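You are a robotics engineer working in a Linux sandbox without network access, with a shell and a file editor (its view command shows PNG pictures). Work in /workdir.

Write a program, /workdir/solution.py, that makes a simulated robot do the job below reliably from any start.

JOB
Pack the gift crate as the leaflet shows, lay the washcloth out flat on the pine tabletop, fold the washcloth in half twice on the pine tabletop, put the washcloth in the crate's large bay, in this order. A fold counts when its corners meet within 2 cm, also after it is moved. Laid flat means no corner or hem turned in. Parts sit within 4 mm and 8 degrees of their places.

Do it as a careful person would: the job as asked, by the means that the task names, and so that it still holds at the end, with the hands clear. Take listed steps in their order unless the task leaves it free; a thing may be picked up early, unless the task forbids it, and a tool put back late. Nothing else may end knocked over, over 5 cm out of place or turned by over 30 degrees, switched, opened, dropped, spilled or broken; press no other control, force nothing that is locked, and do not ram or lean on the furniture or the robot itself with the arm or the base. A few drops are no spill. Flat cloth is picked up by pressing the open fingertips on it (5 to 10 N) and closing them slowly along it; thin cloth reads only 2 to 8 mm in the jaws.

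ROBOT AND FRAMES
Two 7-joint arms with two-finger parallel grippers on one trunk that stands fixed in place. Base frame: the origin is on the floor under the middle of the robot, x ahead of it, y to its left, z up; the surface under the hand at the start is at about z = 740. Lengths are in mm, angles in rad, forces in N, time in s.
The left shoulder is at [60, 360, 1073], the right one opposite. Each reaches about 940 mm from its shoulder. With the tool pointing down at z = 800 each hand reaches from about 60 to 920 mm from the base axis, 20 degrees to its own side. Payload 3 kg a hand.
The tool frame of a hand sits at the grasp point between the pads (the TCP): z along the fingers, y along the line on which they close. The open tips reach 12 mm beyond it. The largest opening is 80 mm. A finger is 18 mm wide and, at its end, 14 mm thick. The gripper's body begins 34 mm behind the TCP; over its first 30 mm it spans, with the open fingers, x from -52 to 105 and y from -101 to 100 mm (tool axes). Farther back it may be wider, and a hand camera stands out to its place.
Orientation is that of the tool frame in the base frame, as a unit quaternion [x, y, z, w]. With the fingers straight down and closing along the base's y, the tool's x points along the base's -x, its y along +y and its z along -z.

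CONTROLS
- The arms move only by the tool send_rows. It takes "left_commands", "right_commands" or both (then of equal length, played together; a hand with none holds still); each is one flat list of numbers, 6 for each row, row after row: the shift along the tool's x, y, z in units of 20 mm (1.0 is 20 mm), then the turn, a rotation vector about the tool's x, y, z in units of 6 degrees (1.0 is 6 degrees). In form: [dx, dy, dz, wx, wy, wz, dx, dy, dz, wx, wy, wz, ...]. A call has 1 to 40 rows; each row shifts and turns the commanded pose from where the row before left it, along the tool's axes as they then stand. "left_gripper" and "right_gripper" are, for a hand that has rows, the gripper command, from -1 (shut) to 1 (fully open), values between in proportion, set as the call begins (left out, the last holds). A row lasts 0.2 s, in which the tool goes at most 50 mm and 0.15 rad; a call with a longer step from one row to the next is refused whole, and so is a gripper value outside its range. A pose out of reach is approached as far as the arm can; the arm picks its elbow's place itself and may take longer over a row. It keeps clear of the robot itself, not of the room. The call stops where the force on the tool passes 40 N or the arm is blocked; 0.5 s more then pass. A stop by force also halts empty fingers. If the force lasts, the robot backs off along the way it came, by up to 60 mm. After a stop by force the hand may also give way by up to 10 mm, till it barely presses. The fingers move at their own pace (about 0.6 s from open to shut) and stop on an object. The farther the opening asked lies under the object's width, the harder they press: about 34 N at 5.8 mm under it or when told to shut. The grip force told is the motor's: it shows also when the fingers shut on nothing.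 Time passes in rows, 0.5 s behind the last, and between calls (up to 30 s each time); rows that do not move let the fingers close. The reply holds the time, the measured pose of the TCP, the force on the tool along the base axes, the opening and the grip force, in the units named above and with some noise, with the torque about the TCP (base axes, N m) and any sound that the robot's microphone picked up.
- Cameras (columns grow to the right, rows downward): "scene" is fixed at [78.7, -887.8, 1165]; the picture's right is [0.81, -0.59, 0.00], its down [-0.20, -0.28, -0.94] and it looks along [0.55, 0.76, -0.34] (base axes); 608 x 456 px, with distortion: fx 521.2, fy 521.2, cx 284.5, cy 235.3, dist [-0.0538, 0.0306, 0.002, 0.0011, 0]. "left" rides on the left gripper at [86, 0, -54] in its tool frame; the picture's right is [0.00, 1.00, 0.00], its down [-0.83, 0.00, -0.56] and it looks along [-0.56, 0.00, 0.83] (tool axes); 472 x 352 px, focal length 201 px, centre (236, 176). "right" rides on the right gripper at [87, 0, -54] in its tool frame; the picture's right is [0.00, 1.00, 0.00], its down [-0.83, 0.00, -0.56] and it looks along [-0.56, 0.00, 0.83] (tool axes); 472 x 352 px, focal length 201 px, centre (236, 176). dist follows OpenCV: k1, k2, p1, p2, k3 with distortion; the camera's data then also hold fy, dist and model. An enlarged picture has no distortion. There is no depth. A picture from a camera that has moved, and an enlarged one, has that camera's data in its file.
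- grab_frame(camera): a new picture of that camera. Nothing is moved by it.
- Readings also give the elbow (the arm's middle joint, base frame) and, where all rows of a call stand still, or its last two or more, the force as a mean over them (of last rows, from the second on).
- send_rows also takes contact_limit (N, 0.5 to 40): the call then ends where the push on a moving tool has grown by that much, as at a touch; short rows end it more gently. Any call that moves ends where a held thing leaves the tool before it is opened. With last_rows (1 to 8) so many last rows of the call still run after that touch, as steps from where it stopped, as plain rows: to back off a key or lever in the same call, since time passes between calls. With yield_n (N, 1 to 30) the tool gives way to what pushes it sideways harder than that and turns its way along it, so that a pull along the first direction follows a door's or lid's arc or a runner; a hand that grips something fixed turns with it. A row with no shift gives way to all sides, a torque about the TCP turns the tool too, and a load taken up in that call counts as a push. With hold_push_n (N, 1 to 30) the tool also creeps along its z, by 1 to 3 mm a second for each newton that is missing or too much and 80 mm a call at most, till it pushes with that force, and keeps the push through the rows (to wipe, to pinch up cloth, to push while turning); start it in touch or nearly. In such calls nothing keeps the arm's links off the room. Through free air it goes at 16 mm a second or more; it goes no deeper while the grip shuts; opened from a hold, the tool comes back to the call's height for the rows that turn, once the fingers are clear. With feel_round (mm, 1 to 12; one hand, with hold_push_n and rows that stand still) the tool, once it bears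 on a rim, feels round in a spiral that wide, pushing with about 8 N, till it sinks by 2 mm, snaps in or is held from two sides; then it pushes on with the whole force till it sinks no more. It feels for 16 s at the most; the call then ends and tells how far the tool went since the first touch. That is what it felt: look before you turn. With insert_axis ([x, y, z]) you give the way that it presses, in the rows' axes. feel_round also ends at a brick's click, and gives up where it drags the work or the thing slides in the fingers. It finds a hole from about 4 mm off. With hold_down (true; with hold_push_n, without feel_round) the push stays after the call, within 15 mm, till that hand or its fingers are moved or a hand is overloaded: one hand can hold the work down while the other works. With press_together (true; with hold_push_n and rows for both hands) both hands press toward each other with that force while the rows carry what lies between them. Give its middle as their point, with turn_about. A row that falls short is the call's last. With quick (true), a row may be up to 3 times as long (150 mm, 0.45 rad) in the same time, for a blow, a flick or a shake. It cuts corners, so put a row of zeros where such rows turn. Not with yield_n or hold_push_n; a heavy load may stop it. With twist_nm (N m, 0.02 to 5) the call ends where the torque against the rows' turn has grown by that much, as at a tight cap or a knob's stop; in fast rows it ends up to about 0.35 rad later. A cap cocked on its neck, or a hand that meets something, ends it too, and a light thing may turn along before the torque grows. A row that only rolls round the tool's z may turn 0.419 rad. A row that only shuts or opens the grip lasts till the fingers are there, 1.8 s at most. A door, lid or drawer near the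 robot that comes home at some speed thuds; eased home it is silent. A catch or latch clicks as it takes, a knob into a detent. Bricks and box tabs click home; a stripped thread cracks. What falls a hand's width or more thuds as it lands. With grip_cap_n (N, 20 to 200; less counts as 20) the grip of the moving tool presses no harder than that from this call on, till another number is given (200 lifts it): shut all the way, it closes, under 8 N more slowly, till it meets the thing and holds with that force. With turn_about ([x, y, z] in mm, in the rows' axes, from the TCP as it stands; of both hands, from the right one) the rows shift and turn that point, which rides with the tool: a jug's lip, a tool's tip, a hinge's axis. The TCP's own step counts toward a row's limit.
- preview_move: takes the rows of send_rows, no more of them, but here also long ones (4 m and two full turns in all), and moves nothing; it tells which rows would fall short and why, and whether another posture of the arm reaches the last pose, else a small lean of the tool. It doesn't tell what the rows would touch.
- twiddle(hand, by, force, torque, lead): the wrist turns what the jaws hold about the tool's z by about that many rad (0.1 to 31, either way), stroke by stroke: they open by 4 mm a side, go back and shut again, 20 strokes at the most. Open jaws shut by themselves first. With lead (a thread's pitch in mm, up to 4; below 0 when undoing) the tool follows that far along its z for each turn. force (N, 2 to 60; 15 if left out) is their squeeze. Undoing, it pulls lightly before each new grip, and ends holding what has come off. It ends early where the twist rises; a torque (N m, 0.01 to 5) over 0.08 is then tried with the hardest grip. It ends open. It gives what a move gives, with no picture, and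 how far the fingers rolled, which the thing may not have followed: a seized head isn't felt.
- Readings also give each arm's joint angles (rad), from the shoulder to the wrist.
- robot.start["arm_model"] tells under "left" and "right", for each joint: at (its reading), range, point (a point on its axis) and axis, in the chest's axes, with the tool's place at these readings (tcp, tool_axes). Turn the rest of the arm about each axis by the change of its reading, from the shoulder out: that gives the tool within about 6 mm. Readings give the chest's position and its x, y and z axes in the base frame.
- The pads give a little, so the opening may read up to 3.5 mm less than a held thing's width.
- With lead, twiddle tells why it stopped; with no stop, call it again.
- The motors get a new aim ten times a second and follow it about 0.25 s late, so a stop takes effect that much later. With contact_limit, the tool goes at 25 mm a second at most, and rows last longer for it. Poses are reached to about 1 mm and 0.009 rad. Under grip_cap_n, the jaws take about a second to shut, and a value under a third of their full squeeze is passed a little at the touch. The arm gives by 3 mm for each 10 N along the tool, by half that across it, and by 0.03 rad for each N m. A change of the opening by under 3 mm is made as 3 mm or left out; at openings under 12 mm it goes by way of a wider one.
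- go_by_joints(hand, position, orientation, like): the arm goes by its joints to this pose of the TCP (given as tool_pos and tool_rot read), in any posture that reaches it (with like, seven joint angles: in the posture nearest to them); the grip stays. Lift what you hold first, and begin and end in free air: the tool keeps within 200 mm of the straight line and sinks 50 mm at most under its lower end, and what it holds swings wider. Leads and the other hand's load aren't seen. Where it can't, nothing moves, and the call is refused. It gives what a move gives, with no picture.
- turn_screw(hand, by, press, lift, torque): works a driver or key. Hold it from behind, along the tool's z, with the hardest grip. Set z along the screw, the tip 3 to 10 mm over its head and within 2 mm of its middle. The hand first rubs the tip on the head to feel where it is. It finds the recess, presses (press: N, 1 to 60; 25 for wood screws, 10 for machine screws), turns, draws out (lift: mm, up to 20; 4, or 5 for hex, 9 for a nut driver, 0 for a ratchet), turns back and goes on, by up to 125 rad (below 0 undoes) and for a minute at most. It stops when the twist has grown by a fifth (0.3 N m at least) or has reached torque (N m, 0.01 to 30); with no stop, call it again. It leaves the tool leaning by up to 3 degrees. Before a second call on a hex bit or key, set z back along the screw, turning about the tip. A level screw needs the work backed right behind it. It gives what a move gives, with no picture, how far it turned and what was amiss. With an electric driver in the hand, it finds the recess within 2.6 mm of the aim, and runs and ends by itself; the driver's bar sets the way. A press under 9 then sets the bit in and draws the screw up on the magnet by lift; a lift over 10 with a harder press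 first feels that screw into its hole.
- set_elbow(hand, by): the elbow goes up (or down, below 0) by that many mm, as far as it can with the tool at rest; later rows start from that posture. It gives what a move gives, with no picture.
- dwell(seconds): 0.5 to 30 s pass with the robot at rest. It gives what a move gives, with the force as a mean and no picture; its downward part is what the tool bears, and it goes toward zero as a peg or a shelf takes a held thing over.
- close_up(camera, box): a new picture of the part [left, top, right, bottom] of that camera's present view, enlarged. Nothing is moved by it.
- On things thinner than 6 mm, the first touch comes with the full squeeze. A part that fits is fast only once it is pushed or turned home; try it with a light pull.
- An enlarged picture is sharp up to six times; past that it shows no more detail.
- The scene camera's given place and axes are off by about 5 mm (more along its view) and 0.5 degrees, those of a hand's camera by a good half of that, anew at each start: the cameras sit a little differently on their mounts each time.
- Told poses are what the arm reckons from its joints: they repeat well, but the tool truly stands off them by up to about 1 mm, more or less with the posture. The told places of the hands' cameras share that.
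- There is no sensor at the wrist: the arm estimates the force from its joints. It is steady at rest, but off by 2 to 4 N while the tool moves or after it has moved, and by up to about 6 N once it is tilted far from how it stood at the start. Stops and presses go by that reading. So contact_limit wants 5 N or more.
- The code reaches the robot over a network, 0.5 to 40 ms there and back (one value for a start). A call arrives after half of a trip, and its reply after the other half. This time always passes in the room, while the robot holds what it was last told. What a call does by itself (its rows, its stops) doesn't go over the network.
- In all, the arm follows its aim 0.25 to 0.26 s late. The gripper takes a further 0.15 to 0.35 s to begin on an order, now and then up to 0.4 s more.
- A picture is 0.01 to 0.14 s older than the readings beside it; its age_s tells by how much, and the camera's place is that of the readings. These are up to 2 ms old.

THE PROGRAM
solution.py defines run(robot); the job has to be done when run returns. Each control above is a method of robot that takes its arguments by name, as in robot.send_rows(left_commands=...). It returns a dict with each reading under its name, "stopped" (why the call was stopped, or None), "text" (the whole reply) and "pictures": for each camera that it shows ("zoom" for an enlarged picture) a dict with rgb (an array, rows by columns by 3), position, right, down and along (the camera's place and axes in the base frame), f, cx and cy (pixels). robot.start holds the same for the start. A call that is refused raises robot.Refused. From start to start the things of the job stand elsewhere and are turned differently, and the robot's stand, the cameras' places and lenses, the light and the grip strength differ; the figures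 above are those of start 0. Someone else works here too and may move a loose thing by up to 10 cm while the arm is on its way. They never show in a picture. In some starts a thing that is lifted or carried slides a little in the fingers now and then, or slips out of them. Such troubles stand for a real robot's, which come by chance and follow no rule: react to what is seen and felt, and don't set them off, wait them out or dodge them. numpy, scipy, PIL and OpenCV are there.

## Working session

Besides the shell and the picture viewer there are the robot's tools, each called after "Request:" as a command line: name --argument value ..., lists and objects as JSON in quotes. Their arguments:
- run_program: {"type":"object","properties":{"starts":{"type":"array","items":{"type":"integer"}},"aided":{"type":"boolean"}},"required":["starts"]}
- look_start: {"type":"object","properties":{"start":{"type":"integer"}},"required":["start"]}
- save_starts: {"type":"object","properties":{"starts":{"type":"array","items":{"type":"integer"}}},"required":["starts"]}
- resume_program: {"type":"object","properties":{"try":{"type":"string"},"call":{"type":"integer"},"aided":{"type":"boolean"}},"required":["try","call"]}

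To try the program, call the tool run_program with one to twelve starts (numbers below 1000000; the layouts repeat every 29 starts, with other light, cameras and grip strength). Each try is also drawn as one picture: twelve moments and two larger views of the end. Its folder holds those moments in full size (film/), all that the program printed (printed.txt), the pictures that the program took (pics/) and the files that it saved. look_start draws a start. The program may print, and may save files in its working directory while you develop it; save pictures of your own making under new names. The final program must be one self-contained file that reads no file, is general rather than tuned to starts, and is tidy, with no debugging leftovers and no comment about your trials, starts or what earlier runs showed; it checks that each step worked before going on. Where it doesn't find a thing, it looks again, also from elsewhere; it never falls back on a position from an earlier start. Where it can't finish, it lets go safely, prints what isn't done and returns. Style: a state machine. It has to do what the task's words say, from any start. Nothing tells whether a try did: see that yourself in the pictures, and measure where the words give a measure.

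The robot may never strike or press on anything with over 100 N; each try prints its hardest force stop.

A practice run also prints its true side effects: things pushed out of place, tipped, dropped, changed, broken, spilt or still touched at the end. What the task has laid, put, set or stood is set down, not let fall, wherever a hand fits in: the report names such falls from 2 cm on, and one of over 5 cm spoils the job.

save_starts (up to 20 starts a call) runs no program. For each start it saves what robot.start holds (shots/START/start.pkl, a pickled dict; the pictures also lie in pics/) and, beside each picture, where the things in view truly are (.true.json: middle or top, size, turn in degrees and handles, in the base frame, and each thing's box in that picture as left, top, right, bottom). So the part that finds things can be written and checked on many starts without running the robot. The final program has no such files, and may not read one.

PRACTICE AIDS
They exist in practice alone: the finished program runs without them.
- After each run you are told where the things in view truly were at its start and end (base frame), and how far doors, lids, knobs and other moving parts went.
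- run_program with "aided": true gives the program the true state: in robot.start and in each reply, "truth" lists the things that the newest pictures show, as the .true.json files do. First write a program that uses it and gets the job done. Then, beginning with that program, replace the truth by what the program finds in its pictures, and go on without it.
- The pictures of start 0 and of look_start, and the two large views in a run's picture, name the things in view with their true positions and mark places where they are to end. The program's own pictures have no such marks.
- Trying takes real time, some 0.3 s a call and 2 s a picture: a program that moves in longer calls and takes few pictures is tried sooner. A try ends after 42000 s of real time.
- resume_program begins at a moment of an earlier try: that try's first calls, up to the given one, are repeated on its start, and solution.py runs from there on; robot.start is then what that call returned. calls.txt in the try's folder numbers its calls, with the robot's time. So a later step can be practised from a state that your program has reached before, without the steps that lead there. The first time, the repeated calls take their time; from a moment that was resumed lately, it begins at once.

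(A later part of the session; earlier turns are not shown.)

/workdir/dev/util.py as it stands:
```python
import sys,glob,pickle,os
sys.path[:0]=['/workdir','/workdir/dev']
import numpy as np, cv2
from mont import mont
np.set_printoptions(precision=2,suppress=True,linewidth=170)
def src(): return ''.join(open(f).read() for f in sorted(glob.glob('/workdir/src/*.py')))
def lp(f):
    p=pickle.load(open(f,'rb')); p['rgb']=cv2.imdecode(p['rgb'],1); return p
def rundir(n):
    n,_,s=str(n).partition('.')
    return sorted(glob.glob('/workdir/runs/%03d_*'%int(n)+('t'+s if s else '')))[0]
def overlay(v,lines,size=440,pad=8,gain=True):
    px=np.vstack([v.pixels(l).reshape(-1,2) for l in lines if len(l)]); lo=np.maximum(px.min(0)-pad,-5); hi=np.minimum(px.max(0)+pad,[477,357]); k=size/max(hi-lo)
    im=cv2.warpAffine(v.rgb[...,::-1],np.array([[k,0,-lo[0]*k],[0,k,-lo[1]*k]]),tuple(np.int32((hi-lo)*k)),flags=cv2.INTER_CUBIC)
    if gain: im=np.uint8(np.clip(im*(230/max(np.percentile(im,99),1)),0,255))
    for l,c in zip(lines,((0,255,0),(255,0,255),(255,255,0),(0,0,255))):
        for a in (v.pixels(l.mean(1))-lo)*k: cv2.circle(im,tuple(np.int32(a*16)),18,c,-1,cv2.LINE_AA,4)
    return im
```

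Request:
run_program --starts '[239,240,241,242,243,244,245,246,247,248,249,204]' --aided true

```text
start 239: the program ran to its end; ended at 233 s after 153 calls; force stops 0; side effects: none; picture: runs/026_start239/film.png
truly, at the start (base frame, mm): crate divider middle [646.0, -137.0, 771.0], turned -11.0 degrees; bubble bath bottle middle [522.0, -307.0, 782.0], turned 178.0 degrees; lip balm middle [492.0, -204.0, 769.0], turned 136.0 degrees; guest soap middle [470.0, -142.0, 760.0], turned -84.0 degrees; gift ball middle [445.0, -311.0, 765.0], turned 55.0 degrees; gift ball middle [731.0, -242.0, 765.0], turned 9.0 degrees; gift ball middle [592.0, -256.0, 765.0], turned -121.0 degrees; washcloth middle [574.0, 334.0, 759.0], its own corners [[590.0, 427.0, 743.0], [513.0, 348.0, 743.0], [600.0, 158.0, 743.0], [680.0, 362.0, 744.0]], 37% lying open; pine tabletop top [698.0, 90.0, 740.0], turned -90.0 degrees; crate's large bay top [541.0, 25.0, 745.0], turned -90.0 degrees; divider rest middle [646.0, -137.0, 749.0], turned -101.0 degrees; pine gift crate middle [606.0, 25.0, 760.0], turned -90.0 degrees; leaflet middle [882.0, -100.0, 873.0], turned -90.0 degrees
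truly, at the end (base frame, mm): crate divider middle [637.0, 20.0, 772.0], turned -90.0 degrees; bubble bath bottle middle [522.0, -307.0, 782.0], turned 178.0 degrees; lip balm middle [472.0, -196.0, 750.0], turned 108.0 degrees; guest soap middle [733.0, -33.0, 784.0], turned -90.0 degrees; gift ball middle [445.0, -311.0, 765.0], turned 55.0 degrees; gift ball middle [731.0, -242.0, 765.0], turned 9.0 degrees; gift ball middle [592.0, -256.0, 765.0], turned -121.0 degrees; washcloth middle [574.0, 334.0, 759.0], its own corners [[590.0, 427.0, 743.0], [513.0, 348.0, 743.0], [600.0, 158.0, 743.0], [680.0, 362.0, 744.0]], 37% lying open; pine tabletop top [698.0, 90.0, 740.0], turned -90.0 degrees; crate's large bay top [541.0, 20.0, 745.0], turned -90.0 degrees
truly, parts that move: light switch rocker turns from -7 (shut) to 7 (open) degrees: 7 at the start, 7 to 7 on the way, 7 at the end
g79.9  TXT right hand out of reach,approached as far as the arm can: row 1 (row 1: the arm would meet the other arm; short by 26.0 mm and 0.052 rad)
find_parts: the right hand was stopped on its way: out of reach
  #153 t233.2 R[18] [424.2,-555.3,1058.1] y21.1 l[2.5,-0.9] F[0.3,0.3,0.1] g79.9 
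Not done: pack the crate, lay the washcloth flat, fold it once, fold it twice, put it in the bay
CPU 34

start 240: the program ran to its end; ended at 416 s after 212 calls; force stops 0; side effects: none; picture: runs/026_start240/film.png
truly, at the start (base frame, mm): crate divider middle [578.0, -180.0, 771.0], turned -9.0 degrees; bubble bath bottle middle [554.0, -353.0, 782.0], turned -114.0 degrees; lip balm middle [723.0, -159.0, 769.0], turned -63.0 degrees; guest soap middle [643.0, -286.0, 760.0], turned 142.0 degrees; gift ball middle [741.0, -301.0, 765.0], turned -163.0 degrees; gift ball middle [554.0, -284.0, 765.0], turned -175.0 degrees; gift ball middle [453.0, -285.0, 765.0], turned 162.0 degrees; washcloth middle [683.0, 290.0, 759.0], its own corners [[698.0, 384.0, 743.0], [621.0, 304.0, 743.0], [711.0, 113.0, 743.0], [789.0, 320.0, 745.0]], 37% lying open; pine tabletop top [748.0, 40.0, 740.0], turned -90.0 degrees; crate's large bay top [592.0, -25.0, 745.0], turned -90.0 degrees; divider rest middle [578.0, -180.0, 749.0], turned -99.0 degrees; pine gift crate middle [656.0, -25.0, 760.0], turned -90.0 degrees; leaflet middle [932.0, -150.0, 873.0], turned -90.0 degrees
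truly, at the end (base frame, mm): crate divider middle [687.0, -29.0, 772.0], turned -90.0 degrees; bubble bath bottle middle [782.0, 35.0, 806.0], turned -144.0 degrees; lip balm middle [784.0, -13.0, 793.0], turned -138.0 degrees; guest soap middle [782.0, -82.0, 784.0], turned -90.0 degrees; gift ball middle [722.0, 33.0, 789.0], turned -134.0 degrees; gift ball middle [723.0, -29.0, 789.0], turned 167.0 degrees; gift ball middle [723.0, -93.0, 789.0], turned 162.0 degrees; washcloth middle [585.0, -38.0, 759.0], its own corners [[518.0, 37.0, 761.0], [523.0, 39.0, 756.0], [523.0, 36.0, 750.0], [525.0, 29.0, 767.0]], 27% lying open; pine tabletop top [748.0, 40.0, 740.0], turned -90.0 degrees; crate's large bay top [591.0, -30.0, 745.0], turned -90.0 degrees
truly, parts that move: light switch rocker turns from -7 (shut) to 7 (open) degrees: 7 at the start, 7 to 7 on the way, 7 at the end
: [160, 153, 313, 247]}
  crate [655.3 -29.1   0.1   0. ] 0.73
  #210 close_up {'camera': 'left', 'box': [86, 0, 386, 212]}
INBAY 0.25 [146. 151. 142. 148.] [5. 6. 9. 1.] True
  #211 close_up {'camera': 'scene', 'box': [139, 228, 291, 342]}
BAY [[0,3,6],[-5,1,11],[2,-7,17]] max 11 top 45.0
  #212 t416.1 L[11] [450.4,379.5,1060.2] y-0.1 l[-14.0,0.1] F[0.5,-2.3,-0.3] g79.8 
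The job is done.
CPU 26

start 241: the program ran to its end; ended at 439 s after 229 calls; force stops 0; side effects: none; picture: runs/026_start241/film.png
truly, at the start (base frame, mm): crate divider middle [622.0, -169.0, 771.0], turned 0.0 degrees; bubble bath bottle middle [630.0, -266.0, 782.0], turned -10.0 degrees; lip balm middle [794.0, -242.0, 769.0], turned -160.0 degrees; guest soap middle [676.0, -326.0, 760.0], turned 5.0 degrees; gift ball middle [519.0, -344.0, 765.0], turned -90.0 degrees; gift ball middle [717.0, -261.0, 765.0], turned -46.0 degrees; gift ball middle [535.0, -274.0, 765.0], turned 160.0 degrees; washcloth middle [608.0, 291.0, 759.0], its own corners [[622.0, 379.0, 743.0], [547.0, 304.0, 743.0], [641.0, 116.0, 743.0], [710.0, 320.0, 744.0]], 37% lying open; pine tabletop top [748.0, 40.0, 740.0], turned -90.0 degrees; crate's large bay top [592.0, -25.0, 745.0], turned -90.0 degrees; divider rest middle [622.0, -169.0, 749.0], turned -90.0 degrees; pine gift crate middle [656.0, -25.0, 760.0], turned -90.0 degrees; leaflet middle [936.0, -157.0, 873.0], turned -90.0 degrees
truly, at the end (base frame, mm): crate divider middle [689.0, -28.0, 772.0], turned -90.0 degrees; bubble bath bottle middle [785.0, 35.0, 806.0], turned -55.0 degrees; lip balm middle [786.0, -15.0, 793.0], turned -145.0 degrees; guest soap middle [784.0, -82.0, 784.0], turned 90.0 degrees; gift ball middle [725.0, 33.0, 789.0], turned -45.0 degrees; gift ball middle [726.0, -30.0, 789.0], turned -47.0 degrees; gift ball middle [724.0, -92.0, 789.0], turned -155.0 degrees; washcloth middle [595.0, -33.0, 757.0], its own corners [[521.0, 37.0, 761.0], [529.0, 41.0, 757.0], [530.0, 41.0, 751.0], [539.0, 36.0, 767.0]], 26% lying open; pine tabletop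 top [748.0, 40.0, 740.0], turned -90.0 degrees; crate's large bay top [593.0, -29.0, 745.0], turned -90.0 degrees
truly, parts that move: light switch rocker turns from -7 (shut) to 7 (open) degrees: 7 at the start, 7 to 7 on the way, 7 at the end
158, 153, 311, 248]}
  crate [656.2 -28.6  -0.4   0. ] 0.73
  #227 close_up {'camera': 'left', 'box': [84, 0, 387, 212]}
INBAY 0.25 [144. 145. 152. 151.] [7. 5. 3. 5.] True
  #228 close_up {'camera': 'scene', 'box': [147, 225, 297, 338]}
BAY [[-1,0,6],[-9,-4,10],[9,-5,16]] max 18 top 35.0
  #229 t438.7 L[11] [450.7,379.7,1060.9] y0.0 l[-13.9,-0.2] F[-2.2,-1.9,-2.1] g79.5 
The job is done.
CPU 30

start 242: the program ran to its end; ended at 416 s after 213 calls; force stops 0; side effects: none; picture: runs/026_start242/film.png
truly, at the start (base frame, mm): crate divider middle [581.0, -177.0, 771.0], turned -2.0 degrees; bubble bath bottle middle [695.0, -345.0, 782.0], turned 84.0 degrees; lip balm middle [737.0, -166.0, 769.0], turned -31.0 degrees; guest soap middle [575.0, -342.0, 760.0], turned 121.0 degrees; gift ball middle [487.0, -269.0, 765.0], turned 138.0 degrees; gift ball middle [619.0, -262.0, 765.0], turned -113.0 degrees; gift ball middle [435.0, -188.0, 765.0], turned -128.0 degrees; washcloth middle [620.0, 304.0, 760.0], its own corners [[668.0, 399.0, 743.0], [573.0, 339.0, 743.0], [583.0, 138.0, 743.0], [733.0, 281.0, 744.0]], 36% lying open; pine tabletop top [698.0, 40.0, 740.0], turned -90.0 degrees; crate's large bay top [542.0, -25.0, 745.0], turned -90.0 degrees; divider rest middle [581.0, -177.0, 749.0], turned -92.0 degrees; leaflet middle [882.0, -150.0, 873.0], turned -90.0 degrees; pine gift crate middle [606.0, -25.0, 760.0], turned -90.0 degrees; light switch rocker middle [984.0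, -330.0, 1193.0], turned to 7.0 degrees (shut -7.0, open 7.0)
truly, at the end (base frame, mm): crate divider middle [638.0, -30.0, 772.0], turned -90.0 degrees; bubble bath bottle middle [736.0, 34.0, 806.0], turned 83.0 degrees; lip balm middle [735.0, -15.0, 793.0], turned -18.0 degrees; guest soap middle [734.0, -84.0, 784.0], turned 90.0 degrees; gift ball middle [676.0, 32.0, 789.0], turned -178.0 degrees; gift ball middle [674.0, -32.0, 789.0], turned -129.0 degrees; gift ball middle [673.0, -95.0, 789.0], turned -114.0 degrees; washcloth middle [536.0, -34.0, 760.0], its own corners [[472.0, 37.0, 762.0], [471.0, 39.0, 756.0], [469.0, 40.0, 751.0], [478.0, 35.0, 768.0]], 25% lying open; pine tabletop top [698.0, 40.0, 740.0], turned -90.0 degrees; crate's large bay top [542.0, -30.0, 745.0], turned -90.0 degrees
truly, parts that move: light switch rocker turns from -7 (shut) to 7 (open) degrees: 7 at the start, 7 to 7 on the way, 7 at the end
 [156, 152, 311, 249]}
  crate [605.3 -30.1  -0.4   0. ] 0.72
  #211 close_up {'camera': 'left', 'box': [81, 0, 386, 212]}
INBAY 0.24 [141. 152. 138. 149.] [7. 6. 6. 2.] True
  #212 close_up {'camera': 'scene', 'box': [203, 177, 389, 317]}
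BAY [[2,-1,5],[3,-3,11],[9,-5,17]] max 10 top 52.0
  #213 t416.0 L[10] [448.9,379.9,1060.1] y0.0 l[-13.8,-0.2] F[-0.7,-0.9,0.2] g80.0 
The job is done.
CPU 26

start 243: the program ran to its end; ended at 448 s after 231 calls; force stops 0; side effects: none; picture: runs/026_start243/film.png
truly, at the start (base frame, mm): crate divider middle [621.0, -168.0, 771.0], turned 0.0 degrees; bubble bath bottle middle [548.0, -231.0, 782.0], turned 125.0 degrees; lip balm middle [632.0, -339.0, 769.0], turned 169.0 degrees; guest soap middle [562.0, -342.0, 760.0], turned -136.0 degrees; gift ball middle [673.0, -269.0, 765.0], turned -64.0 degrees; gift ball middle [414.0, -214.0, 765.0], turned 108.0 degrees; gift ball middle [491.0, -298.0, 765.0], turned -89.0 degrees; washcloth middle [568.0, 300.0, 759.0], its own corners [[618.0, 395.0, 743.0], [520.0, 337.0, 743.0], [531.0, 135.0, 743.0], [684.0, 276.0, 744.0]], 35% lying open; pine tabletop top [698.0, 40.0, 740.0], turned -90.0 degrees; crate's large bay top [542.0, -25.0, 745.0], turned -90.0 degrees; divider rest middle [621.0, -168.0, 749.0], turned -90.0 degrees; pine gift crate middle [606.0, -25.0, 760.0], turned -90.0 degrees; leaflet middle [882.0, -150.0, 873.0], turned -90.0 degrees
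truly, at the end (base frame, mm): crate divider middle [640.0, -29.0, 772.0], turned 90.0 degrees; bubble bath bottle middle [738.0, 36.0, 806.0], turned 140.0 degrees; lip balm middle [737.0, -14.0, 793.0], turned 169.0 degrees; guest soap middle [736.0, -82.0, 784.0], turned -90.0 degrees; gift ball middle [677.0, 34.0, 789.0], turned -64.0 degrees; gift ball middle [677.0, -30.0, 790.0], turned -147.0 degrees; gift ball middle [677.0, -93.0, 789.0], turned -85.0 degrees; washcloth middle [540.0, -32.0, 759.0], its own corners [[471.0, 39.0, 760.0], [476.0, 42.0, 756.0], [474.0, 43.0, 750.0], [479.0, 34.0, 766.0]], 26% lying open; pine tabletop top [698.0, 40.0, 740.0], turned -90.0 degrees; crate's large bay top [544.0, -30.0, 745.0], turned -90.0 degrees
[158, 153, 313, 249]}
  crate [609.4 -29.7  -0.2   0. ] 0.79
  #229 close_up {'camera': 'left', 'box': [85, 0, 388, 212]}
INBAY 0.24 [147. 149. 140. 150.] [6. 7. 5. 5.] True
  #230 close_up {'camera': 'scene', 'box': [199, 166, 376, 299]}
BAY [[2,-1,6],[-3,-4,10],[5,-9,16]] max 10 top 47.0
  #231 t448.2 L[10] [450.2,379.5,1059.4] y-0.0 l[-14.3,0.1] F[0.1,-0.2,-0.1] g79.6 
The job is done.
CPU 30

start 244: the program ran to its end; ended at 429 s after 219 calls; force stops 0; side effects: none; picture: runs/026_start244/film.png
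truly, at the start (base frame, mm): crate divider middle [568.0, -225.0, 771.0], turned -1.0 degrees; bubble bath bottle middle [624.0, -306.0, 782.0], turned 64.0 degrees; lip balm middle [700.0, -259.0, 769.0], turned 155.0 degrees; guest soap middle [643.0, -392.0, 760.0], turned -131.0 degrees; gift ball middle [394.0, -367.0, 765.0], turned -89.0 degrees; gift ball middle [505.0, -313.0, 765.0], turned -57.0 degrees; gift ball middle [410.0, -291.0, 765.0], turned -54.0 degrees; washcloth middle [515.0, 276.0, 759.0], its own corners [[533.0, 366.0, 743.0], [453.0, 290.0, 743.0], [540.0, 103.0, 743.0], [623.0, 309.0, 745.0]], 36% lying open; pine tabletop top [648.0, -10.0, 740.0], turned -90.0 degrees; crate's large bay top [492.0, -75.0, 745.0], turned -90.0 degrees; divider rest middle [568.0, -225.0, 749.0], turned -91.0 degrees; pine gift crate middle [556.0, -75.0, 760.0], turned -90.0 degrees; light switch rocker middle [934.0, -380.0, 1193.0], turned to 7.0 degrees (shut -7.0, open 7.0); leaflet middle [832.0, -200.0, 873.0], turned -90.0 degrees
truly, at the end (base frame, mm): crate divider middle [586.0, -81.0, 772.0], turned -90.0 degrees; bubble bath bottle middle [684.0, -18.0, 806.0], turned 63.0 degrees; lip balm middle [684.0, -67.0, 793.0], turned 155.0 degrees; guest soap middle [681.0, -135.0, 784.0], turned -90.0 degrees; gift ball middle [624.0, -20.0, 789.0], turned 15.0 degrees; gift ball middle [621.0, -83.0, 789.0], turned 167.0 degrees; gift ball middle [621.0, -146.0, 789.0], turned -159.0 degrees; washcloth middle [496.0, -84.0, 761.0], its own corners [[435.0, -17.0, 761.0], [426.0, -16.0, 756.0], [423.0, -15.0, 750.0], [441.0, -25.0, 767.0]], 25% lying open; pine tabletop top [648.0, -10.0, 740.0], turned -90.0 degrees; crate's large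 bay top [490.0, -82.0, 745.0], turned -90.0 degrees
truly, parts that move: light switch rocker turns from -7 (shut) to 7 (open) degrees: 7 at the start, 7 to 7 on the way, 7 at the end
54, 152, 311, 249]}
  crate [554.9 -81.2  -0.6   0. ] 0.69
  #217 close_up {'camera': 'left', 'box': [80, 0, 387, 212]}
INBAY 0.24 [162. 153. 125. 149.] [8. 9. 7. 1.] True
  #218 close_up {'camera': 'scene', 'box': [156, 227, 305, 339]}
BAY [[3,-1,6],[12,-2,11],[18,-10,17]] max 21 top 53.0
  #219 t429.3 L[11] [450.7,379.2,1060.0] y0.1 l[-13.9,0.1] F[-0.4,-0.8,-0.3] g79.9 
The job is done.
CPU 28

start 245: the program ran to its end; ended at 475 s after 320 calls; force stops 0; side effects: none; picture: runs/026_start245/film.png
truly, at the start (base frame, mm): crate divider middle [709.0, -217.0, 771.0], turned 1.0 degrees; bubble bath bottle middle [548.0, -234.0, 782.0], turned 6.0 degrees; lip balm middle [466.0, -395.0, 769.0], turned -38.0 degrees; guest soap middle [538.0, -307.0, 760.0], turned -90.0 degrees; gift ball middle [523.0, -393.0, 765.0], turned -84.0 degrees; gift ball middle [758.0, -309.0, 765.0], turned 123.0 degrees; gift ball middle [475.0, -242.0, 765.0], turned -166.0 degrees; washcloth middle [716.0, 263.0, 760.0], its own corners [[741.0, 346.0, 743.0], [657.0, 281.0, 744.0], [731.0, 89.0, 743.0], [823.0, 279.0, 743.0]], 36% lying open; pine tabletop top [748.0, -10.0, 740.0], turned -90.0 degrees; crate's large bay top [592.0, -75.0, 745.0], turned -90.0 degrees; divider rest middle [709.0, -217.0, 749.0], turned -89.0 degrees; pine gift crate middle [656.0, -75.0, 760.0], turned -90.0 degrees; leaflet middle [932.0, -200.0, 873.0], turned -90.0 degrees
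truly, at the end (base frame, mm): crate divider middle [688.0, -79.0, 772.0], turned 90.0 degrees; bubble bath bottle middle [785.0, -14.0, 806.0], turned 36.0 degrees; lip balm middle [786.0, -64.0, 793.0], turned -158.0 degrees; guest soap middle [785.0, -132.0, 784.0], turned 90.0 degrees; gift ball middle [523.0, -393.0, 765.0], turned -84.0 degrees; gift ball middle [723.0, -81.0, 789.0], turned 122.0 degrees; gift ball middle [608.0, -214.0, 763.0], turned -151.0 degrees; washcloth middle [716.0, 263.0, 760.0], its own corners [[741.0, 346.0, 743.0], [657.0, 281.0, 744.0], [731.0, 89.0, 743.0], [823.0, 279.0, 743.0]], 36% lying open; pine tabletop top [748.0, -10.0, 740.0], turned -90.0 degrees; crate's large bay top [592.0, -79.0, 745.0], turned -90.0 degrees
truly, parts that move: light switch rocker turns from -7 (shut) to 7 (open) degrees: 7 at the start, 7 to 7 on the way, 7 at the end
 346, 221]}
  meas green ball [ 608.6 -212.2    0.     0. ] [ 606.6 -211.1   -0.     0. ] 0.47
  meas pink ball [ 520.6 -394.2    0.     0. ] [ 522.6 -393.4    0.     0. ] 0.78
pick: no grip fits the green ball
  #320 t474.5 R[10] [420.1,-560.8,1039.4] y20.1 l[-0.2,0.4] F[-2.0,-1.0,1.8] g79.6 
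Not done: pack the crate, lay the washcloth flat, fold it once, fold it twice, put it in the bay
CPU 87

start 246: the program ran to its end; ended at 450 s after 230 calls; force stops 0; side effects: none; picture: runs/026_start246/film.png
truly, at the start (base frame, mm): crate divider middle [693.0, -186.0, 771.0], turned 0.0 degrees; bubble bath bottle middle [715.0, -275.0, 782.0], turned 66.0 degrees; lip balm middle [571.0, -158.0, 769.0], turned 84.0 degrees; guest soap middle [849.0, -341.0, 760.0], turned 101.0 degrees; gift ball middle [638.0, -289.0, 765.0], turned -86.0 degrees; gift ball middle [827.0, -250.0, 765.0], turned 129.0 degrees; gift ball middle [559.0, -256.0, 765.0], turned -77.0 degrees; washcloth middle [726.0, 301.0, 759.0], its own corners [[738.0, 394.0, 743.0], [663.0, 314.0, 743.0], [757.0, 129.0, 743.0], [836.0, 338.0, 744.0]], 38% lying open; pine tabletop top [798.0, 40.0, 740.0], turned -90.0 degrees; crate's large bay top [642.0, -25.0, 745.0], turned -90.0 degrees; divider rest middle [693.0, -186.0, 749.0], turned -90.0 degrees; pine gift crate middle [706.0, -25.0, 760.0], turned -90.0 degrees; leaflet middle [982.0, -150.0, 873.0], turned -90.0 degrees
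truly, at the end (base frame, mm): crate divider middle [738.0, -28.0, 772.0], turned -90.0 degrees; bubble bath bottle middle [834.0, 38.0, 806.0], turned 171.0 degrees; lip balm middle [834.0, -11.0, 793.0], turned 174.0 degrees; guest soap middle [833.0, -80.0, 784.0], turned 90.0 degrees; gift ball middle [773.0, 34.0, 789.0], turned -116.0 degrees; gift ball middle [774.0, -27.0, 789.0], turned 132.0 degrees; gift ball middle [774.0, -92.0, 789.0], turned -89.0 degrees; washcloth middle [629.0, -39.0, 759.0], its own corners [[565.0, 34.0, 761.0], [567.0, 39.0, 756.0], [569.0, 38.0, 750.0], [570.0, 29.0, 767.0]], 26% lying open; pine tabletop top [798.0, 40.0, 740.0], turned -90.0 degrees; crate's large bay top [641.0, -28.0, 745.0], turned -90.0 degrees
truly, parts that move: light switch rocker turns from -7 (shut) to 7 (open) degrees: 7 at the start, 7 to 7 on the way, 7 at the end
 [169, 132, 330, 230]}
  crate [706. -27.  -0.   0.] 0.7
  #228 close_up {'camera': 'left', 'box': [82, 0, 450, 196]}
INBAY 0.24 [144. 150. 142. 150.] [ 7.  5. 10.  4.] True
  #229 close_up {'camera': 'scene', 'box': [115, 231, 291, 363]}
BAY [[-2,1,6],[-4,-4,11],[1,-9,17]] max 10 top 45.0
  #230 t450.4 L[11] [450.6,379.2,1060.1] y0.2 l[-14.1,-0.3] F[-1.9,-0.1,0.6] g80.1 
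The job is done.
CPU 29

start 247: the program ran to its end; ended at 557 s after 268 calls; force stops 0; side effects: none; picture: runs/026_start247/film.png
truly, at the start (base frame, mm): crate divider middle [701.0, -72.0, 771.0], turned -6.0 degrees; bubble bath bottle middle [739.0, -204.0, 782.0], turned 50.0 degrees; lip balm middle [652.0, -136.0, 769.0], turned -178.0 degrees; guest soap middle [831.0, -220.0, 760.0], turned 45.0 degrees; gift ball middle [540.0, -236.0, 765.0], turned -83.0 degrees; gift ball middle [660.0, -220.0, 765.0], turned -6.0 degrees; gift ball middle [823.0, -139.0, 765.0], turned -85.0 degrees; washcloth middle [686.0, 403.0, 759.0], its own corners [[700.0, 491.0, 743.0], [626.0, 417.0, 743.0], [715.0, 228.0, 743.0], [791.0, 433.0, 744.0]], 37% lying open; pine tabletop top [798.0, 140.0, 740.0], turned -90.0 degrees; crate's large bay top [641.0, 75.0, 745.0], turned -90.0 degrees; divider rest middle [701.0, -72.0, 749.0], turned -96.0 degrees; pine gift crate middle [706.0, 75.0, 760.0], turned -90.0 degrees
truly, at the end (base frame, mm): crate divider middle [735.0, 69.0, 772.0], turned 90.0 degrees; bubble bath bottle middle [831.0, 133.0, 806.0], turned 141.0 degrees; lip balm middle [831.0, 82.0, 793.0], turned -178.0 degrees; guest soap middle [832.0, 15.0, 784.0], turned -90.0 degrees; gift ball middle [771.0, 129.0, 789.0], turned -68.0 degrees; gift ball middle [771.0, 66.0, 789.0], turned -112.0 degrees; gift ball middle [771.0, 4.0, 789.0], turned -56.0 degrees; washcloth middle [638.0, 62.0, 758.0], its own corners [[564.0, 132.0, 761.0], [574.0, 134.0, 755.0], [573.0, 134.0, 750.0], [577.0, 132.0, 767.0]], 27% lying open; pine tabletop top [798.0, 140.0, 740.0], turned -90.0 degrees; crate's large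 bay top [639.0, 68.0, 745.0], turned -90.0 degrees
truly, parts that move: light switch rocker turns from -7 (shut) to 7 (open) degrees: 7 at the start, 7 to 7 on the way, 7 at the end
x': [157, 152, 312, 248]}
  crate [704.5  66.    0.    0. ] 0.72
  #266 close_up {'camera': 'left', 'box': [80, 0, 386, 212]}
INBAY 0.25 [145. 147. 153. 150.] [1. 7. 5. 5.] True
  #267 close_up {'camera': 'scene', 'box': [95, 222, 293, 370]}
BAY [[1,0,5],[-9,-2,11],[4,-2,17]] max 13 top 37.0
  #268 t557.2 L[9] [451.0,380.3,1059.1] y-0.1 l[-14.0,0.0] F[1.6,-0.3,1.5] g79.8 
The job is done.
CPU 34

start 248: the program ran to its end; ended at 415 s after 216 calls; force stops 0; side effects: none; picture: runs/026_start248/film.png
truly, at the start (base frame, mm): crate divider middle [623.0, -224.0, 771.0], turned 1.0 degrees; bubble bath bottle middle [657.0, -387.0, 782.0], turned -54.0 degrees; lip balm middle [713.0, -326.0, 769.0], turned -30.0 degrees; guest soap middle [631.0, -312.0, 760.0], turned -115.0 degrees; gift ball middle [450.0, -241.0, 765.0], turned 12.0 degrees; gift ball middle [543.0, -363.0, 765.0], turned 12.0 degrees; gift ball middle [462.0, -327.0, 765.0], turned 21.0 degrees; washcloth middle [574.0, 223.0, 759.0], its own corners [[586.0, 319.0, 743.0], [512.0, 236.0, 743.0], [606.0, 49.0, 743.0], [682.0, 254.0, 746.0]], 37% lying open; pine tabletop top [698.0, -10.0, 740.0], turned -90.0 degrees; crate's large bay top [542.0, -75.0, 745.0], turned -90.0 degrees; divider rest middle [623.0, -224.0, 749.0], turned -89.0 degrees; pine gift crate middle [606.0, -75.0, 760.0], turned -90.0 degrees
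truly, at the end (base frame, mm): crate divider middle [638.0, -79.0, 772.0], turned 90.0 degrees; bubble bath bottle middle [735.0, -15.0, 806.0], turned -54.0 degrees; lip balm middle [735.0, -64.0, 793.0], turned -30.0 degrees; guest soap middle [733.0, -133.0, 784.0], turned 90.0 degrees; gift ball middle [674.0, -16.0, 789.0], turned 72.0 degrees; gift ball middle [673.0, -81.0, 789.0], turned -93.0 degrees; gift ball middle [673.0, -143.0, 789.0], turned 21.0 degrees; washcloth middle [543.0, -85.0, 758.0], its own corners [[468.0, -17.0, 761.0], [475.0, -14.0, 756.0], [475.0, -13.0, 750.0], [484.0, -15.0, 767.0]], 27% lying open; pine tabletop top [698.0, -10.0, 740.0], turned -90.0 degrees; crate's large bay top [542.0, -80.0, 745.0], turned -90.0 degrees
truly, parts that move: light switch rocker turns from -7 (shut) to 7 (open) degrees: 7 at the start, 7 to 7 on the way, 7 at the end
[156, 153, 314, 249]}
  crate [605.7 -81.   -0.2   0. ] 0.7
  #214 close_up {'camera': 'left', 'box': [79, 0, 391, 213]}
INBAY 0.25 [143. 146. 150. 149.] [4. 5. 3. 4.] True
  #215 close_up {'camera': 'scene', 'box': [212, 171, 394, 307]}
BAY [[0,-1,6],[-7,-4,11],[9,-2,17]] max 16 top 36.0
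  #216 t414.9 L[11] [449.5,379.9,1059.7] y-0.2 l[-14.0,-0.2] F[0.8,-1.6,-1.3] g80.0 
The job is done.
CPU 25

start 249: the program ran to its end; ended at 479 s after 247 calls; force stops 0; side effects: none; picture: runs/026_start249/film.png
truly, at the start (base frame, mm): crate divider middle [648.0, -135.0, 771.0], turned 0.0 degrees; bubble bath bottle middle [492.0, -121.0, 782.0], turned 166.0 degrees; lip balm middle [469.0, -241.0, 769.0], turned -8.0 degrees; guest soap middle [775.0, -225.0, 760.0], turned -158.0 degrees; gift ball middle [534.0, -292.0, 765.0], turned -165.0 degrees; gift ball middle [688.0, -262.0, 765.0], turned 90.0 degrees; gift ball middle [579.0, -207.0, 765.0], turned -136.0 degrees; washcloth middle [667.0, 382.0, 758.0], its own corners [[655.0, 479.0, 743.0], [603.0, 388.0, 743.0], [716.0, 218.0, 743.0], [766.0, 442.0, 745.0]], 37% lying open; pine tabletop top [748.0, 90.0, 740.0], turned -90.0 degrees; crate's large bay top [592.0, 25.0, 745.0], turned -90.0 degrees; divider rest middle [648.0, -135.0, 749.0], turned -90.0 degrees; pine gift crate middle [656.0, 25.0, 760.0], turned -90.0 degrees; light switch rocker middle [1034.0, -280.0, 1193.0], turned to 7.0 degrees (shut -7.0, open 7.0); leaflet middle [932.0, -100.0, 873.0], turned -90.0 degrees
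truly, at the end (base frame, mm): crate divider middle [689.0, 18.0, 772.0], turned 90.0 degrees; bubble bath bottle middle [785.0, 83.0, 806.0], turned 150.0 degrees; lip balm middle [785.0, 34.0, 793.0], turned 66.0 degrees; guest soap middle [785.0, -34.0, 784.0], turned -90.0 degrees; gift ball middle [725.0, 82.0, 789.0], turned -29.0 degrees; gift ball middle [723.0, 19.0, 789.0], turned 90.0 degrees; gift ball middle [726.0, -44.0, 789.0], turned -107.0 degrees; washcloth middle [596.0, 12.0, 758.0], its own corners [[519.0, 78.0, 760.0], [531.0, 84.0, 755.0], [528.0, 84.0, 749.0], [538.0, 81.0, 768.0]], 27% lying open; pine tabletop top [748.0, 90.0, 740.0], turned -90.0 degrees; crate's large bay top [592.0, 19.0, 745.0], turned -90.0 degrees
truly, parts that move: light switch rocker turns from -7 (shut) to 7 (open) degrees: 7 at the start, 7 to 7 on the way, 7 at the end
: [159, 153, 312, 247]}
  crate [657.3  17.6  -0.    0. ] 0.7
  #245 close_up {'camera': 'left', 'box': [86, 0, 383, 211]}
INBAY 0.25 [143. 146. 153. 151.] [7. 5. 4. 6.] True
  #246 close_up {'camera': 'scene', 'box': [144, 231, 298, 346]}
BAY [[3,0,6],[-9,-6,11],[10,-3,19]] max 19 top 37.0
  #247 t478.5 L[10] [449.9,378.9,1059.3] y0.1 l[-14.0,-0.1] F[1.4,-0.2,0.7] g79.9 
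The job is done.
CPU 40

start 204: the program ran to its end; ended at 408 s after 212 calls; force stops 0; side effects: none; picture: runs/026_start204/film.png
truly, at the start (base frame, mm): crate divider middle [414.0, -280.0, 771.0], turned -5.0 degrees; bubble bath bottle middle [516.0, -386.0, 782.0], turned 3.0 degrees; lip balm middle [576.0, -344.0, 769.0], turned 27.0 degrees; guest soap middle [610.0, -295.0, 760.0], turned -12.0 degrees; gift ball middle [362.0, -450.0, 765.0], turned -147.0 degrees; gift ball middle [578.0, -425.0, 765.0], turned -75.0 degrees; gift ball middle [360.0, -369.0, 765.0], turned -42.0 degrees; washcloth middle [561.0, 172.0, 758.0], its own corners [[558.0, 283.0, 743.0], [501.0, 186.0, 743.0], [591.0, 1.0, 743.0], [675.0, 207.0, 744.0]], 37% lying open; pine tabletop top [598.0, -60.0, 740.0], turned -90.0 degrees; crate's large bay top [442.0, -125.0, 745.0], turned -90.0 degrees; pine gift crate middle [506.0, -125.0, 760.0], turned -90.0 degrees; divider rest middle [414.0, -280.0, 749.0], turned -95.0 degrees; leaflet middle [782.0, -250.0, 873.0], turned -90.0 degrees; light switch rocker middle [884.0, -430.0, 1193.0], turned to 7.0 degrees (shut -7.0, open 7.0)
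truly, at the end (base frame, mm): crate divider middle [538.0, -127.0, 772.0], turned -90.0 degrees; bubble bath bottle middle [635.0, -62.0, 806.0], turned 3.0 degrees; lip balm middle [636.0, -112.0, 793.0], turned 27.0 degrees; guest soap middle [634.0, -181.0, 784.0], turned -90.0 degrees; gift ball middle [576.0, -66.0, 789.0], turned -87.0 degrees; gift ball middle [574.0, -129.0, 789.0], turned -76.0 degrees; gift ball middle [574.0, -191.0, 789.0], turned -132.0 degrees; washcloth middle [442.0, -133.0, 759.0], its own corners [[370.0, -60.0, 761.0], [376.0, -61.0, 756.0], [377.0, -62.0, 750.0], [377.0, -72.0, 767.0]], 26% lying open; pine tabletop top [598.0, -60.0, 740.0], turned -90.0 degrees; crate's large bay top [442.0, -128.0, 745.0], turned -90.0 degrees; divider rest middle [414.0, -279.0, 749.0], turned -94.0 degrees
truly, parts that move: light switch rocker turns from -7 (shut) to 7 (open) degrees: 7 at the start, 7 to 7 on the way, 7 at the end
57, 154, 312, 248]}
  crate [ 505.9 -128.6   -0.5    0. ] 0.74
  #210 close_up {'camera': 'left', 'box': [83, 0, 385, 213]}
INBAY 0.25 [147. 149. 144. 150.] [5. 7. 8. 1.] True
  #211 close_up {'camera': 'scene', 'box': [134, 212, 311, 345]}
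BAY [[-1,1,6],[-7,2,11],[0,-10,17]] max 14 top 42.0
  #212 t408.5 L[12] [451.0,379.9,1060.8] y-0.0 l[-14.2,0.3] F[0.2,0.1,1.1] g79.4 
The job is done.
CPU 25
```

```bash
cd /workdir; for s in 239 240 241 242 243 244 245 246 247 248 249 204; do echo "== $s: $(grep -E '^(DEPTH divider|[a-z_]+:|FOLD|TWIST|BAY)' runs/026_start$s/printed.txt | cut -c1-70 | head -9 | sed 's/ top .*//' | tr '\n' ';' | cut -c1-520)"; done
```

```text
== 239: DEPTH divider 6.1;carry: the right hand was stopped on its way: stopped in row 5 (right ;find_parts: the right hand was stopped on its way: out of reach;find_parts: the right hand was stopped on its way: out of reach;find_parts: the right hand was stopped on its way: out of reach;find_parts: the right hand was stopped on its way: out of reach;
== 240: DEPTH divider 6.1;FOLD1 [-3,4,6] [-2,0,6];FOLD2 [[-4,2,6],[-7,-8,11],[-7,1,17]] max 11;TWIST [[3,4,7],[-4,10,10],[4,8,18]] max 11;BAY [[0,3,6],[-5,1,11],[2,-7,17]] max 11;
== 241: DEPTH divider 6.0;carry: the bottle is not in the jaws;FOLD1 [-3,4,4] [0,2,6];FOLD2 [[-2,2,6],[-6,-10,12],[-6,8,18]] max 18;TWIST [[2,2,6],[-8,8,10],[10,9,16]] max 18;BAY [[-1,0,6],[-9,-4,10],[9,-5,16]] max 18;
== 242: DEPTH divider 6.0;FOLD1 [-3,7,3] [-2,0,6];FOLD2 [[-4,4,4],[-2,2,10],[-1,6,16]] max 6;TWIST [[5,3,8],[7,9,13],[14,10,19]] max 17;BAY [[2,-1,5],[3,-3,11],[9,-5,17]] max 10;
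== 243: DEPTH divider 6.2;carry: the right hand was stopped on its way: stopped in row 1 (right ;FOLD1 [-4,10,5] [-4,2,6];FOLD2 [[-4,5,4],[-6,-1,10],[-3,4,16]] max 6;TWIST [[6,4,5],[3,10,10],[10,6,17]] max 12;BAY [[2,-1,6],[-3,-4,10],[5,-9,16]] max 10;
== 244: DEPTH divider 6.2;FOLD1 [-6,6,6] [-7,2,5];FOLD2 [[-6,3,5],[-7,-6,12],[-2,1,17]] max 9;TWIST [[3,7,4],[17,20,7],[25,15,14]] max 29;BAY [[3,-1,6],[12,-2,11],[18,-10,17]] max 21;
== 245: DEPTH divider 6.0;carry: the right hand was stopped on its way: stopped in row 4 (right ;carry: the right hand was stopped on its way: stopped in row 15 (right;carry: the right hand was stopped on its way: stopped in row 10 (right;pick: no grip fits the green ball;pick: no grip fits the green ball;pick: no grip fits the green ball;pick: no grip fits the green ball;pick: no grip fits the green ball;
== 246: DEPTH divider 6.2;pick: the blue ball is not where it was;FOLD1 [-4,5,5] [-3,0,6];FOLD2 [[-4,5,5],[-7,-5,10],[-5,1,16]] max 10;TWIST [[3,3,6],[3,13,9],[8,9,16]] max 13;BAY [[-2,1,6],[-4,-4,11],[1,-9,17]] max 10;
== 247: DEPTH divider 5.9;carry: the crate does not show where it was;FOLD1 [-5,4,5] [-3,-2,5];FOLD2 [[-4,2,6],[-8,-9,12],[-11,3,17]] max 12;TWIST [[3,4,5],[-6,11,9],[7,13,13]] max 15;BAY [[1,0,5],[-9,-2,11],[4,-2,17]] max 13;
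== 248: DEPTH divider 5.9;FOLD1 [-2,6,4] [-2,1,6];FOLD2 [[-2,3,5],[-5,-7,11],[-9,10,16]] max 17;TWIST [[3,2,6],[-5,6,11],[12,11,16]] max 18;BAY [[0,-1,6],[-7,-4,11],[9,-2,17]] max 16;
== 249: pick: the divider is not where it was;DEPTH divider 5.9;FOLD1 [-5,7,6] [-1,1,6];FOLD2 [[-4,5,6],[-5,-9,10],[-11,10,19]] max 20;TWIST [[6,4,4],[-7,7,8],[13,12,15]] max 21;BAY [[3,0,6],[-9,-6,11],[10,-3,19]] max 19;
== 204: DEPTH divider 6.6;FOLD1 [-7,5,5] [-6,0,5];FOLD2 [[-7,2,6],[-12,-7,11],[-7,-1,17]] max 14;TWIST [[3,8,5],[-6,13,10],[2,8,16]] max 14;BAY [[-1,1,6],[-7,2,11],[0,-10,17]] max 14;
```

```bash
cd /workdir && for f in $(grep -l "held thing left" runs/0{13,19,20,24,26}_*/printed.txt); do echo "== $f"; grep -v "^        cloth" $f | grep -B2 -A2 "STOP.*held thing left" | grep -E "#|~" | sed 's/F\[[^]]*\]//; s/TXT.*//; s/(right hand).*//' | cut -c1-100; done | head -70
```

```text
== runs/013_start58/printed.txt
  #41 close_up {'camera': 'right', 'box': [186, 168, 288, 337]}
  #42 t60.3 R[2] [638.0,-341.6,796.2] y34.6 l[-16.4,-11.6]  g23.9 
  #43 t61.0 R[14] [638.2,-341.1,801.8] y34.6 l[-16.3,-11.5]  g0.0  STOP stopped in row 1 
  #44 t61.9 R[2] [638.2,-341.6,889.2] y34.6 l[-16.4,-11.5]  g0.0 
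  #54 t74.2 R[3] [636.9,-341.5,795.9] y35.0 l[-16.3,-11.5]  g23.9 
        ~ guest soap [637, -341, 782] y-145 t0
  #55 t76.0 R[14] [602.1,-277.9,836.3] y26.5 l[-17.2,-8.7]  g0.0  STOP stopped in row 5 
        ~ guest soap [594, -312, 760] y-120 t0
  #124 t171.9 R[3] [537.6,-324.6,792.8] y194.9 l[9.7,2.4]  g47.1 
        ~ gift ball [538, -324, 787] y0 t0
  #125 t173.2 R[12] [549.7,-286.0,853.1] y194.8 l[9.9,2.3]  g6.2  STOP stopped in row 4 
        ~ gift ball [503, -279, 763] y54 t117
== runs/019_start112/printed.txt
  #55 t84.9 L[1] [528.1,-245.7,774.1] y-106.6 l[-5.7,-19.2]  g55.9 grip_cap_n=30
        ~ guest soap [529, -244, 760] y-17 t0
  #56 t86.3 L[3] [527.8,-245.6,796.1] y-106.6 l[-5.7,-19.1]  g40.8  STOP stopped in row 3 (left hand
        ~ guest soap [528, -245, 760] y-16 t0
  #285 t485.9 R[2] [783.6,-170.3,815.8] y14.9 l[0.1,0.2]  g31.7 
        ~ bubble bath bottle [782, -171, 804] y45 t0
  #286 t488.7 R[14] [652.1,60.7,856.5] y14.9 l[0.2,0.0]  g21.8  STOP stopped in row 12 
        ~ bubble bath bottle [690, 14, 788] y40 t0
== runs/019_start58/printed.txt
  #42 t62.2 R[3] [565.2,-239.9,813.3] y175.6 l[0.1,-0.1]  g4.7 
        ~ crate divider [554, -239, 771] y-4 t0
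  #43 t62.9 R[15] [565.3,-239.4,818.5] y175.8 l[0.2,-0.1]  g0.0  STOP stopped in row 1 
  #44 t64.0 R[1] [565.4,-239.4,818.4] y175.8 l[0.2,-0.1]  g13.0 
  #60 t89.6 R[3] [567.3,-239.9,813.1] y176.4 l[-0.2,-0.1]  g4.0 
        ~ crate divider [554, -239, 778] y-3 t0
  #61 t93.2 R[15] [650.8,-57.5,842.6] y90.3 l[0.4,0.1]  g0.0  STOP stopped in row 15 
        ~ crate divider [652, -44, 804] y-90 t2
        ~ leaflet [822, -10, 531] y-90 t0
== runs/020_start112/printed.txt
  #206 t377.0 L[1] [631.8,-190.3,770.4] y-195.0 l[9.8,-2.8]  g47.1 grip_cap_n=30
        ~ gift ball [633, -190, 765] y36 t0
  #207 t378.1 L[2] [632.6,-189.7,793.0] y-195.0 l[9.4,-3.0]  g37.2  STOP stopped in row 2 (left hand
  #208 t379.2 L[1] [632.1,-193.4,801.4] y-195.1 l[9.6,-3.9]  g53.3 
  #277 t500.9 L[1] [629.1,-248.4,772.0] y-44.6 l[14.6,-13.8]  g49.7 grip_cap_n=30
        ~ gift ball [632, -251, 762] y-23 t114
  #278 t502.2 L[3] [629.1,-248.4,794.3] y-44.8 l[15.0,-13.7]  g39.8  STOP stopped in row 3 (left han
        ~ gift ball [625, -248, 762] y-26 t114
  #300 t544.2 L[20] [629.6,-236.2,860.9] y-45.0 l[14.4,-14.1]  g0.0  STOP stopped in row 17 (left ha
        ~ gift ball [622, -99, 762] y3 t114
        ~ divider rest [708, -78, 749] y-87 t0
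== runs/020_start121/printed.txt
  #83 close_up {'camera': 'right', 'box': [106, 277, 367, 352]}
  #84 t138.1 R[5] [541.8,17.8,807.5] y0.2 l[-10.0,0.2]  g0.0  STOP stopped in row 3 
        ~ guest soap [541, 19, 766] y-180 t0
  #85 t139.7 R[12] [542.4,18.4,799.6] y0.2 l[-9.9,0.2]  g0.0 contact_limit=8 STOP stopped in row 5 
== runs/020_start122/printed.txt
  #207 t353.6 R[1] [594.8,-222.1,791.5] y1.3 l[-0.1,-0.3]  g5.0 grip_cap_n=30
  #208 t354.7 R[3] [594.7,-222.4,813.3] y1.3 l[-0.1,-0.3]  g5.0 
  #209 t355.2 R[15] [594.8,-222.3,819.5] y1.3 l[-0.1,-0.3]  g0.0  STOP stopped in row 1 
  #210 t356.4 R[1] [594.8,-222.3,819.3] y1.3 l[-0.1,-0.3]  g13.0 
== runs/020_start131/printed.txt
  #57 t101.7 R[2] [831.5,-221.3,795.6] y134.8 l[14.0,-14.3]  g56.0 
        ~ guest soap [831, -221, 782] y45 t0
  #58 t105.2 R[16] [647.3,62.2,856.1] y91.4 l[0.5,-19.6]  g32.6  STOP stopped in row 14 
        ~ guest soap [651, 118, 758] y50 t90
== runs/020_start58/printed.txt
  #129 t220.0 R[3] [400.2,-240.8,793.3] y-59.5 l[-10.2,17.2]  g47.1 
        ~ gift ball [400, -240, 787] y-76 t0
  #130 t221.7 R[13] [491.6,-200.7,833.4] y-53.6 l[-12.1,15.9]  g17.1  STOP stopped in row 6 
        ~ gift ball [444, -222, 765] y-70 t0
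== runs/024_start235/printed.txt
  #111 t192.9 R[2] [460.9,-297.6,792.6] y-14.9 l[-19.3,5.3]  g47.1 
        ~ gift ball [460, -298, 787] y-177 t0
  #112 t194.5 R[12] [488.6,-270.1,852.5] y-20.0 l[-18.5,6.8]  g41.7  STOP stopped in row 4 
        ~ gift ball [461, -298, 765] y-178 t0
== runs/026_start239/printed.txt
```

```bash
cd /workdir && for s in 239 241 243 245; do f=runs/026_start$s/printed.txt; echo "== $s"; grep -v "^        cloth" $f | grep -B4 -A5 -E "^carry" | grep -E "#[0-9]+ t|~" | grep -v "leaflet\|rest\|pine" | sed 's/F\[[^]]*\]//; s/TXT.*//; s/(right hand).*//' | cut -c1-90; done | head -60; grep -E "close_up|grab_frame" runs/026_start239/printed.txt | awk '{print $1}' | tr '\n' ' '; echo; grep -B6 -m1 "^pick: no grip" runs/026_start245/printed.txt | cut -c1-100
```

```text
== 239
  #69 t133.7 R[2] [490.5,-201.9,805.9] y-60.1 l[4.9,-8.9]  g19.2 
        ~ lip balm [491, -204, 790] y136 t0
  #70 t135.8 R[16] [548.2,-145.2,865.6] y-49.3 l[6.2,-7.4]  g13.3  STOP stopped in row 5 
        ~ lip balm [472, -196, 750] y108 t90
  #71 t136.7 R[1] [548.2,-145.1,865.4] y-49.3 l[6.2,-7.4]  g24.4 
  #72 t137.9 R[3] [548.3,-145.0,909.7] y-49.3 l[6.2,-7.4]  g24.4 
  #73 t140.1 R[8] [619.0,-120.1,1080.2] y0.2 l[0.1,0.0]  g79.9 
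== 241
  #77 t139.2 R[13] [630.2,-265.0,793.8] y90.2 l[-0.0,20.2]  g50.4 contact_limit=9
  #78 t140.9 R[1] [630.2,-265.0,793.9] y90.2 l[-0.0,20.2]  g32.1 grip_cap_n=30
  #79 t142.6 R[2] [630.2,-264.6,817.5] y90.2 l[0.2,20.1]  g27.3  STOP stopped in row 2 
        ~ bubble bath bottle [630, -265, 782] y-10 t0
  #80 t143.3 R[1] [630.2,-264.6,817.5] y90.2 l[0.2,20.1]  g39.3 
  #81 t144.8 R[5] [630.2,-264.2,879.1] y90.2 l[0.2,20.1]  g39.3 
  #82 t148.4 R[14] [619.9,-119.6,1080.2] y-0.1 l[0.1,-0.1]  g80.1 
== 243
  #102 t190.5 R[2] [491.1,-297.0,792.8] y-45.1 l[-14.2,14.2]  g47.2 
        ~ gift ball [490, -299, 766] y-86 t1
  #103 t191.3 R[14] [491.3,-296.7,801.3] y-45.2 l[-14.1,14.2]  g41.0  STOP stopped in row 
        ~ gift ball [490, -296, 765] y-86 t0
  #104 t192.3 R[1] [491.2,-296.9,801.5] y-45.2 l[-14.2,14.2]  g53.0 
  #105 t193.6 R[4] [491.4,-296.7,852.6] y-45.2 l[-14.2,14.2]  g53.0 
  #106 t195.9 R[8] [619.9,-119.9,1080.4] y0.2 l[-0.1,-0.3]  g80.0 
== 245
  #57 t100.2 R[3] [539.1,-307.7,796.8] y89.6 l[-0.2,0.0]  g23.7 
        ~ guest soap [540, -308, 782] y-90 t0
  #58 t101.8 R[17] [542.5,-294.8,877.4] y84.7 l[0.2,-0.0]  g15.6  STOP stopped in row 4 
        ~ guest soap [550, -298, 760] y-119 t0
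  #59 t102.5 R[1] [542.4,-295.0,877.4] y84.7 l[0.2,-0.0]  g28.6 
  #60 t103.7 R[3] [542.2,-295.1,915.5] y84.7 l[0.2,-0.0]  g28.6 
  #61 t106.7 R[11] [619.5,-119.8,1079.1] y-0.1 l[0.1,-0.3]  g80.1 
  #85 t142.0 R[3] [592.3,-78.8,801.9] y89.8 l[0.0,0.2]  g55.9 
        ~ guest soap [593, -80, 788] y180 t0
  #86 t145.6 R[17] [784.2,-131.5,859.0] y0.0 l[-0.2,0.1]  g49.7  STOP stopped in row 15 
        ~ guest soap [752, -124, 795] y121 t0
  #87 t146.3 R[1] [784.1,-131.2,859.2] y0.0 l[-0.1,0.1]  g60.6 
  #88 t147.4 R[3] [784.0,-131.4,896.5] y0.0 l[-0.2,0.1]  g60.6 
  #89 t149.4 R[6] [618.2,-119.6,1080.3] y0.0 l[0.3,0.0]  g79.8 
        ~ gift ball [476, -242, 787] y-166 t0
  #160 t266.3 R[13] [673.4,-163.7,833.1] y-47.9 l[-13.4,14.5]  g41.6  STOP stopped in row 
        ~ gift ball [608, -214, 763] y-151 t71
  #161 t267.2 R[1] [673.5,-163.6,833.0] y-48.0 l[-13.3,14.6]  g52.5 
  #162 t268.5 R[4] [673.5,-163.6,884.7] y-48.0 l[-13.3,14.6]  g52.5 
  #163 t271.1 R[9] [620.1,-120.4,1079.7] y0.1 l[-0.1,-0.1]  g79.6 
#3 #4 #6 #8 #10 #12 #14 #16 #18 #20 #23 #25 #27 #29 #31 #33 #35 #37 #39 #44 #54 #59 #66 #74 #75 #77 #78 #80 #82 #84 #86 #88 #94 #95 #97 #98 #100 #102 #104 #106 #108 #114 #115 #117 #118 #120 #122 #124 #126 #128 #134 #135 #137 #138 #140 #142 #144 #146 #148 
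  meas green ball [ 608.9 -215.5    0.     0. ] [ 608.1 -214.8   -0.     0. ] 0.49
  #173 t281.1 R[10] [702.3,-279.2,1029.6] y83.2 l[-1.5,-14.9] F[-0.6,-2.2,1.7] g79.6 
  #174 close_up {'camera': 'right', 'box': [103, 0, 450, 216]}
  #175 t282.5 R[4] [571.6,-279.8,1029.5] y83.6 l[-1.6,-14.8] F[-1.5,-2.2,-0.2] g79.6 
  #176 close_up {'camera': 'right', 'box': [9, 0, 344, 223]}
  meas pink ball [ 520.9 -394.5    0.     0. ] [ 522.5 -393.6    0.     0. ] 0.69
pick: no grip fits the green ball
```

```bash
cd /workdir && cat dev/pv.py; python3 dev/pv.py 2 700 026.239:80,82 026.245:170,172
```

```text
# pv.py cols size RUN.START:n,n ... : montage of pickled pictures, brightened
import sys; sys.path.insert(0,'dev')
from util import *
cols,size=int(sys.argv[1]),int(sys.argv[2]); ims=[]
for a in sys.argv[3:]:
    rs,ns=a.split(':'); r,s=rs.split('.')
    for n in ns.split(','):
        p=lp('runs/%s_start%s/c%03d.pkl'%(r,s,int(n))); im=p['rgb'][...,::-1]
        im=np.uint8(np.clip(im*(240/np.percentile(im,99.5)),0,255)); k=size/max(im.shape[:2])
        im=cv2.resize(im,None,fx=k,fy=k,interpolation=cv2.INTER_AREA); im=im[:size*3//4]; c=np.zeros((size*3//4,size,3),np.uint8); c[:im.shape[0],:im.shape[1]]=im[:size,:size]
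        cv2.putText(c,'%s:%s'%(s,n),(3,14),0,.5,(255,255,0),1); ims.append(c)
ims+=[ims[0]*0]*(-len(ims)%cols)
cv2.imwrite('tmp/a.png',np.vstack([np.hstack(ims[i:i+cols]) for i in range(0,len(ims),cols)]))
```

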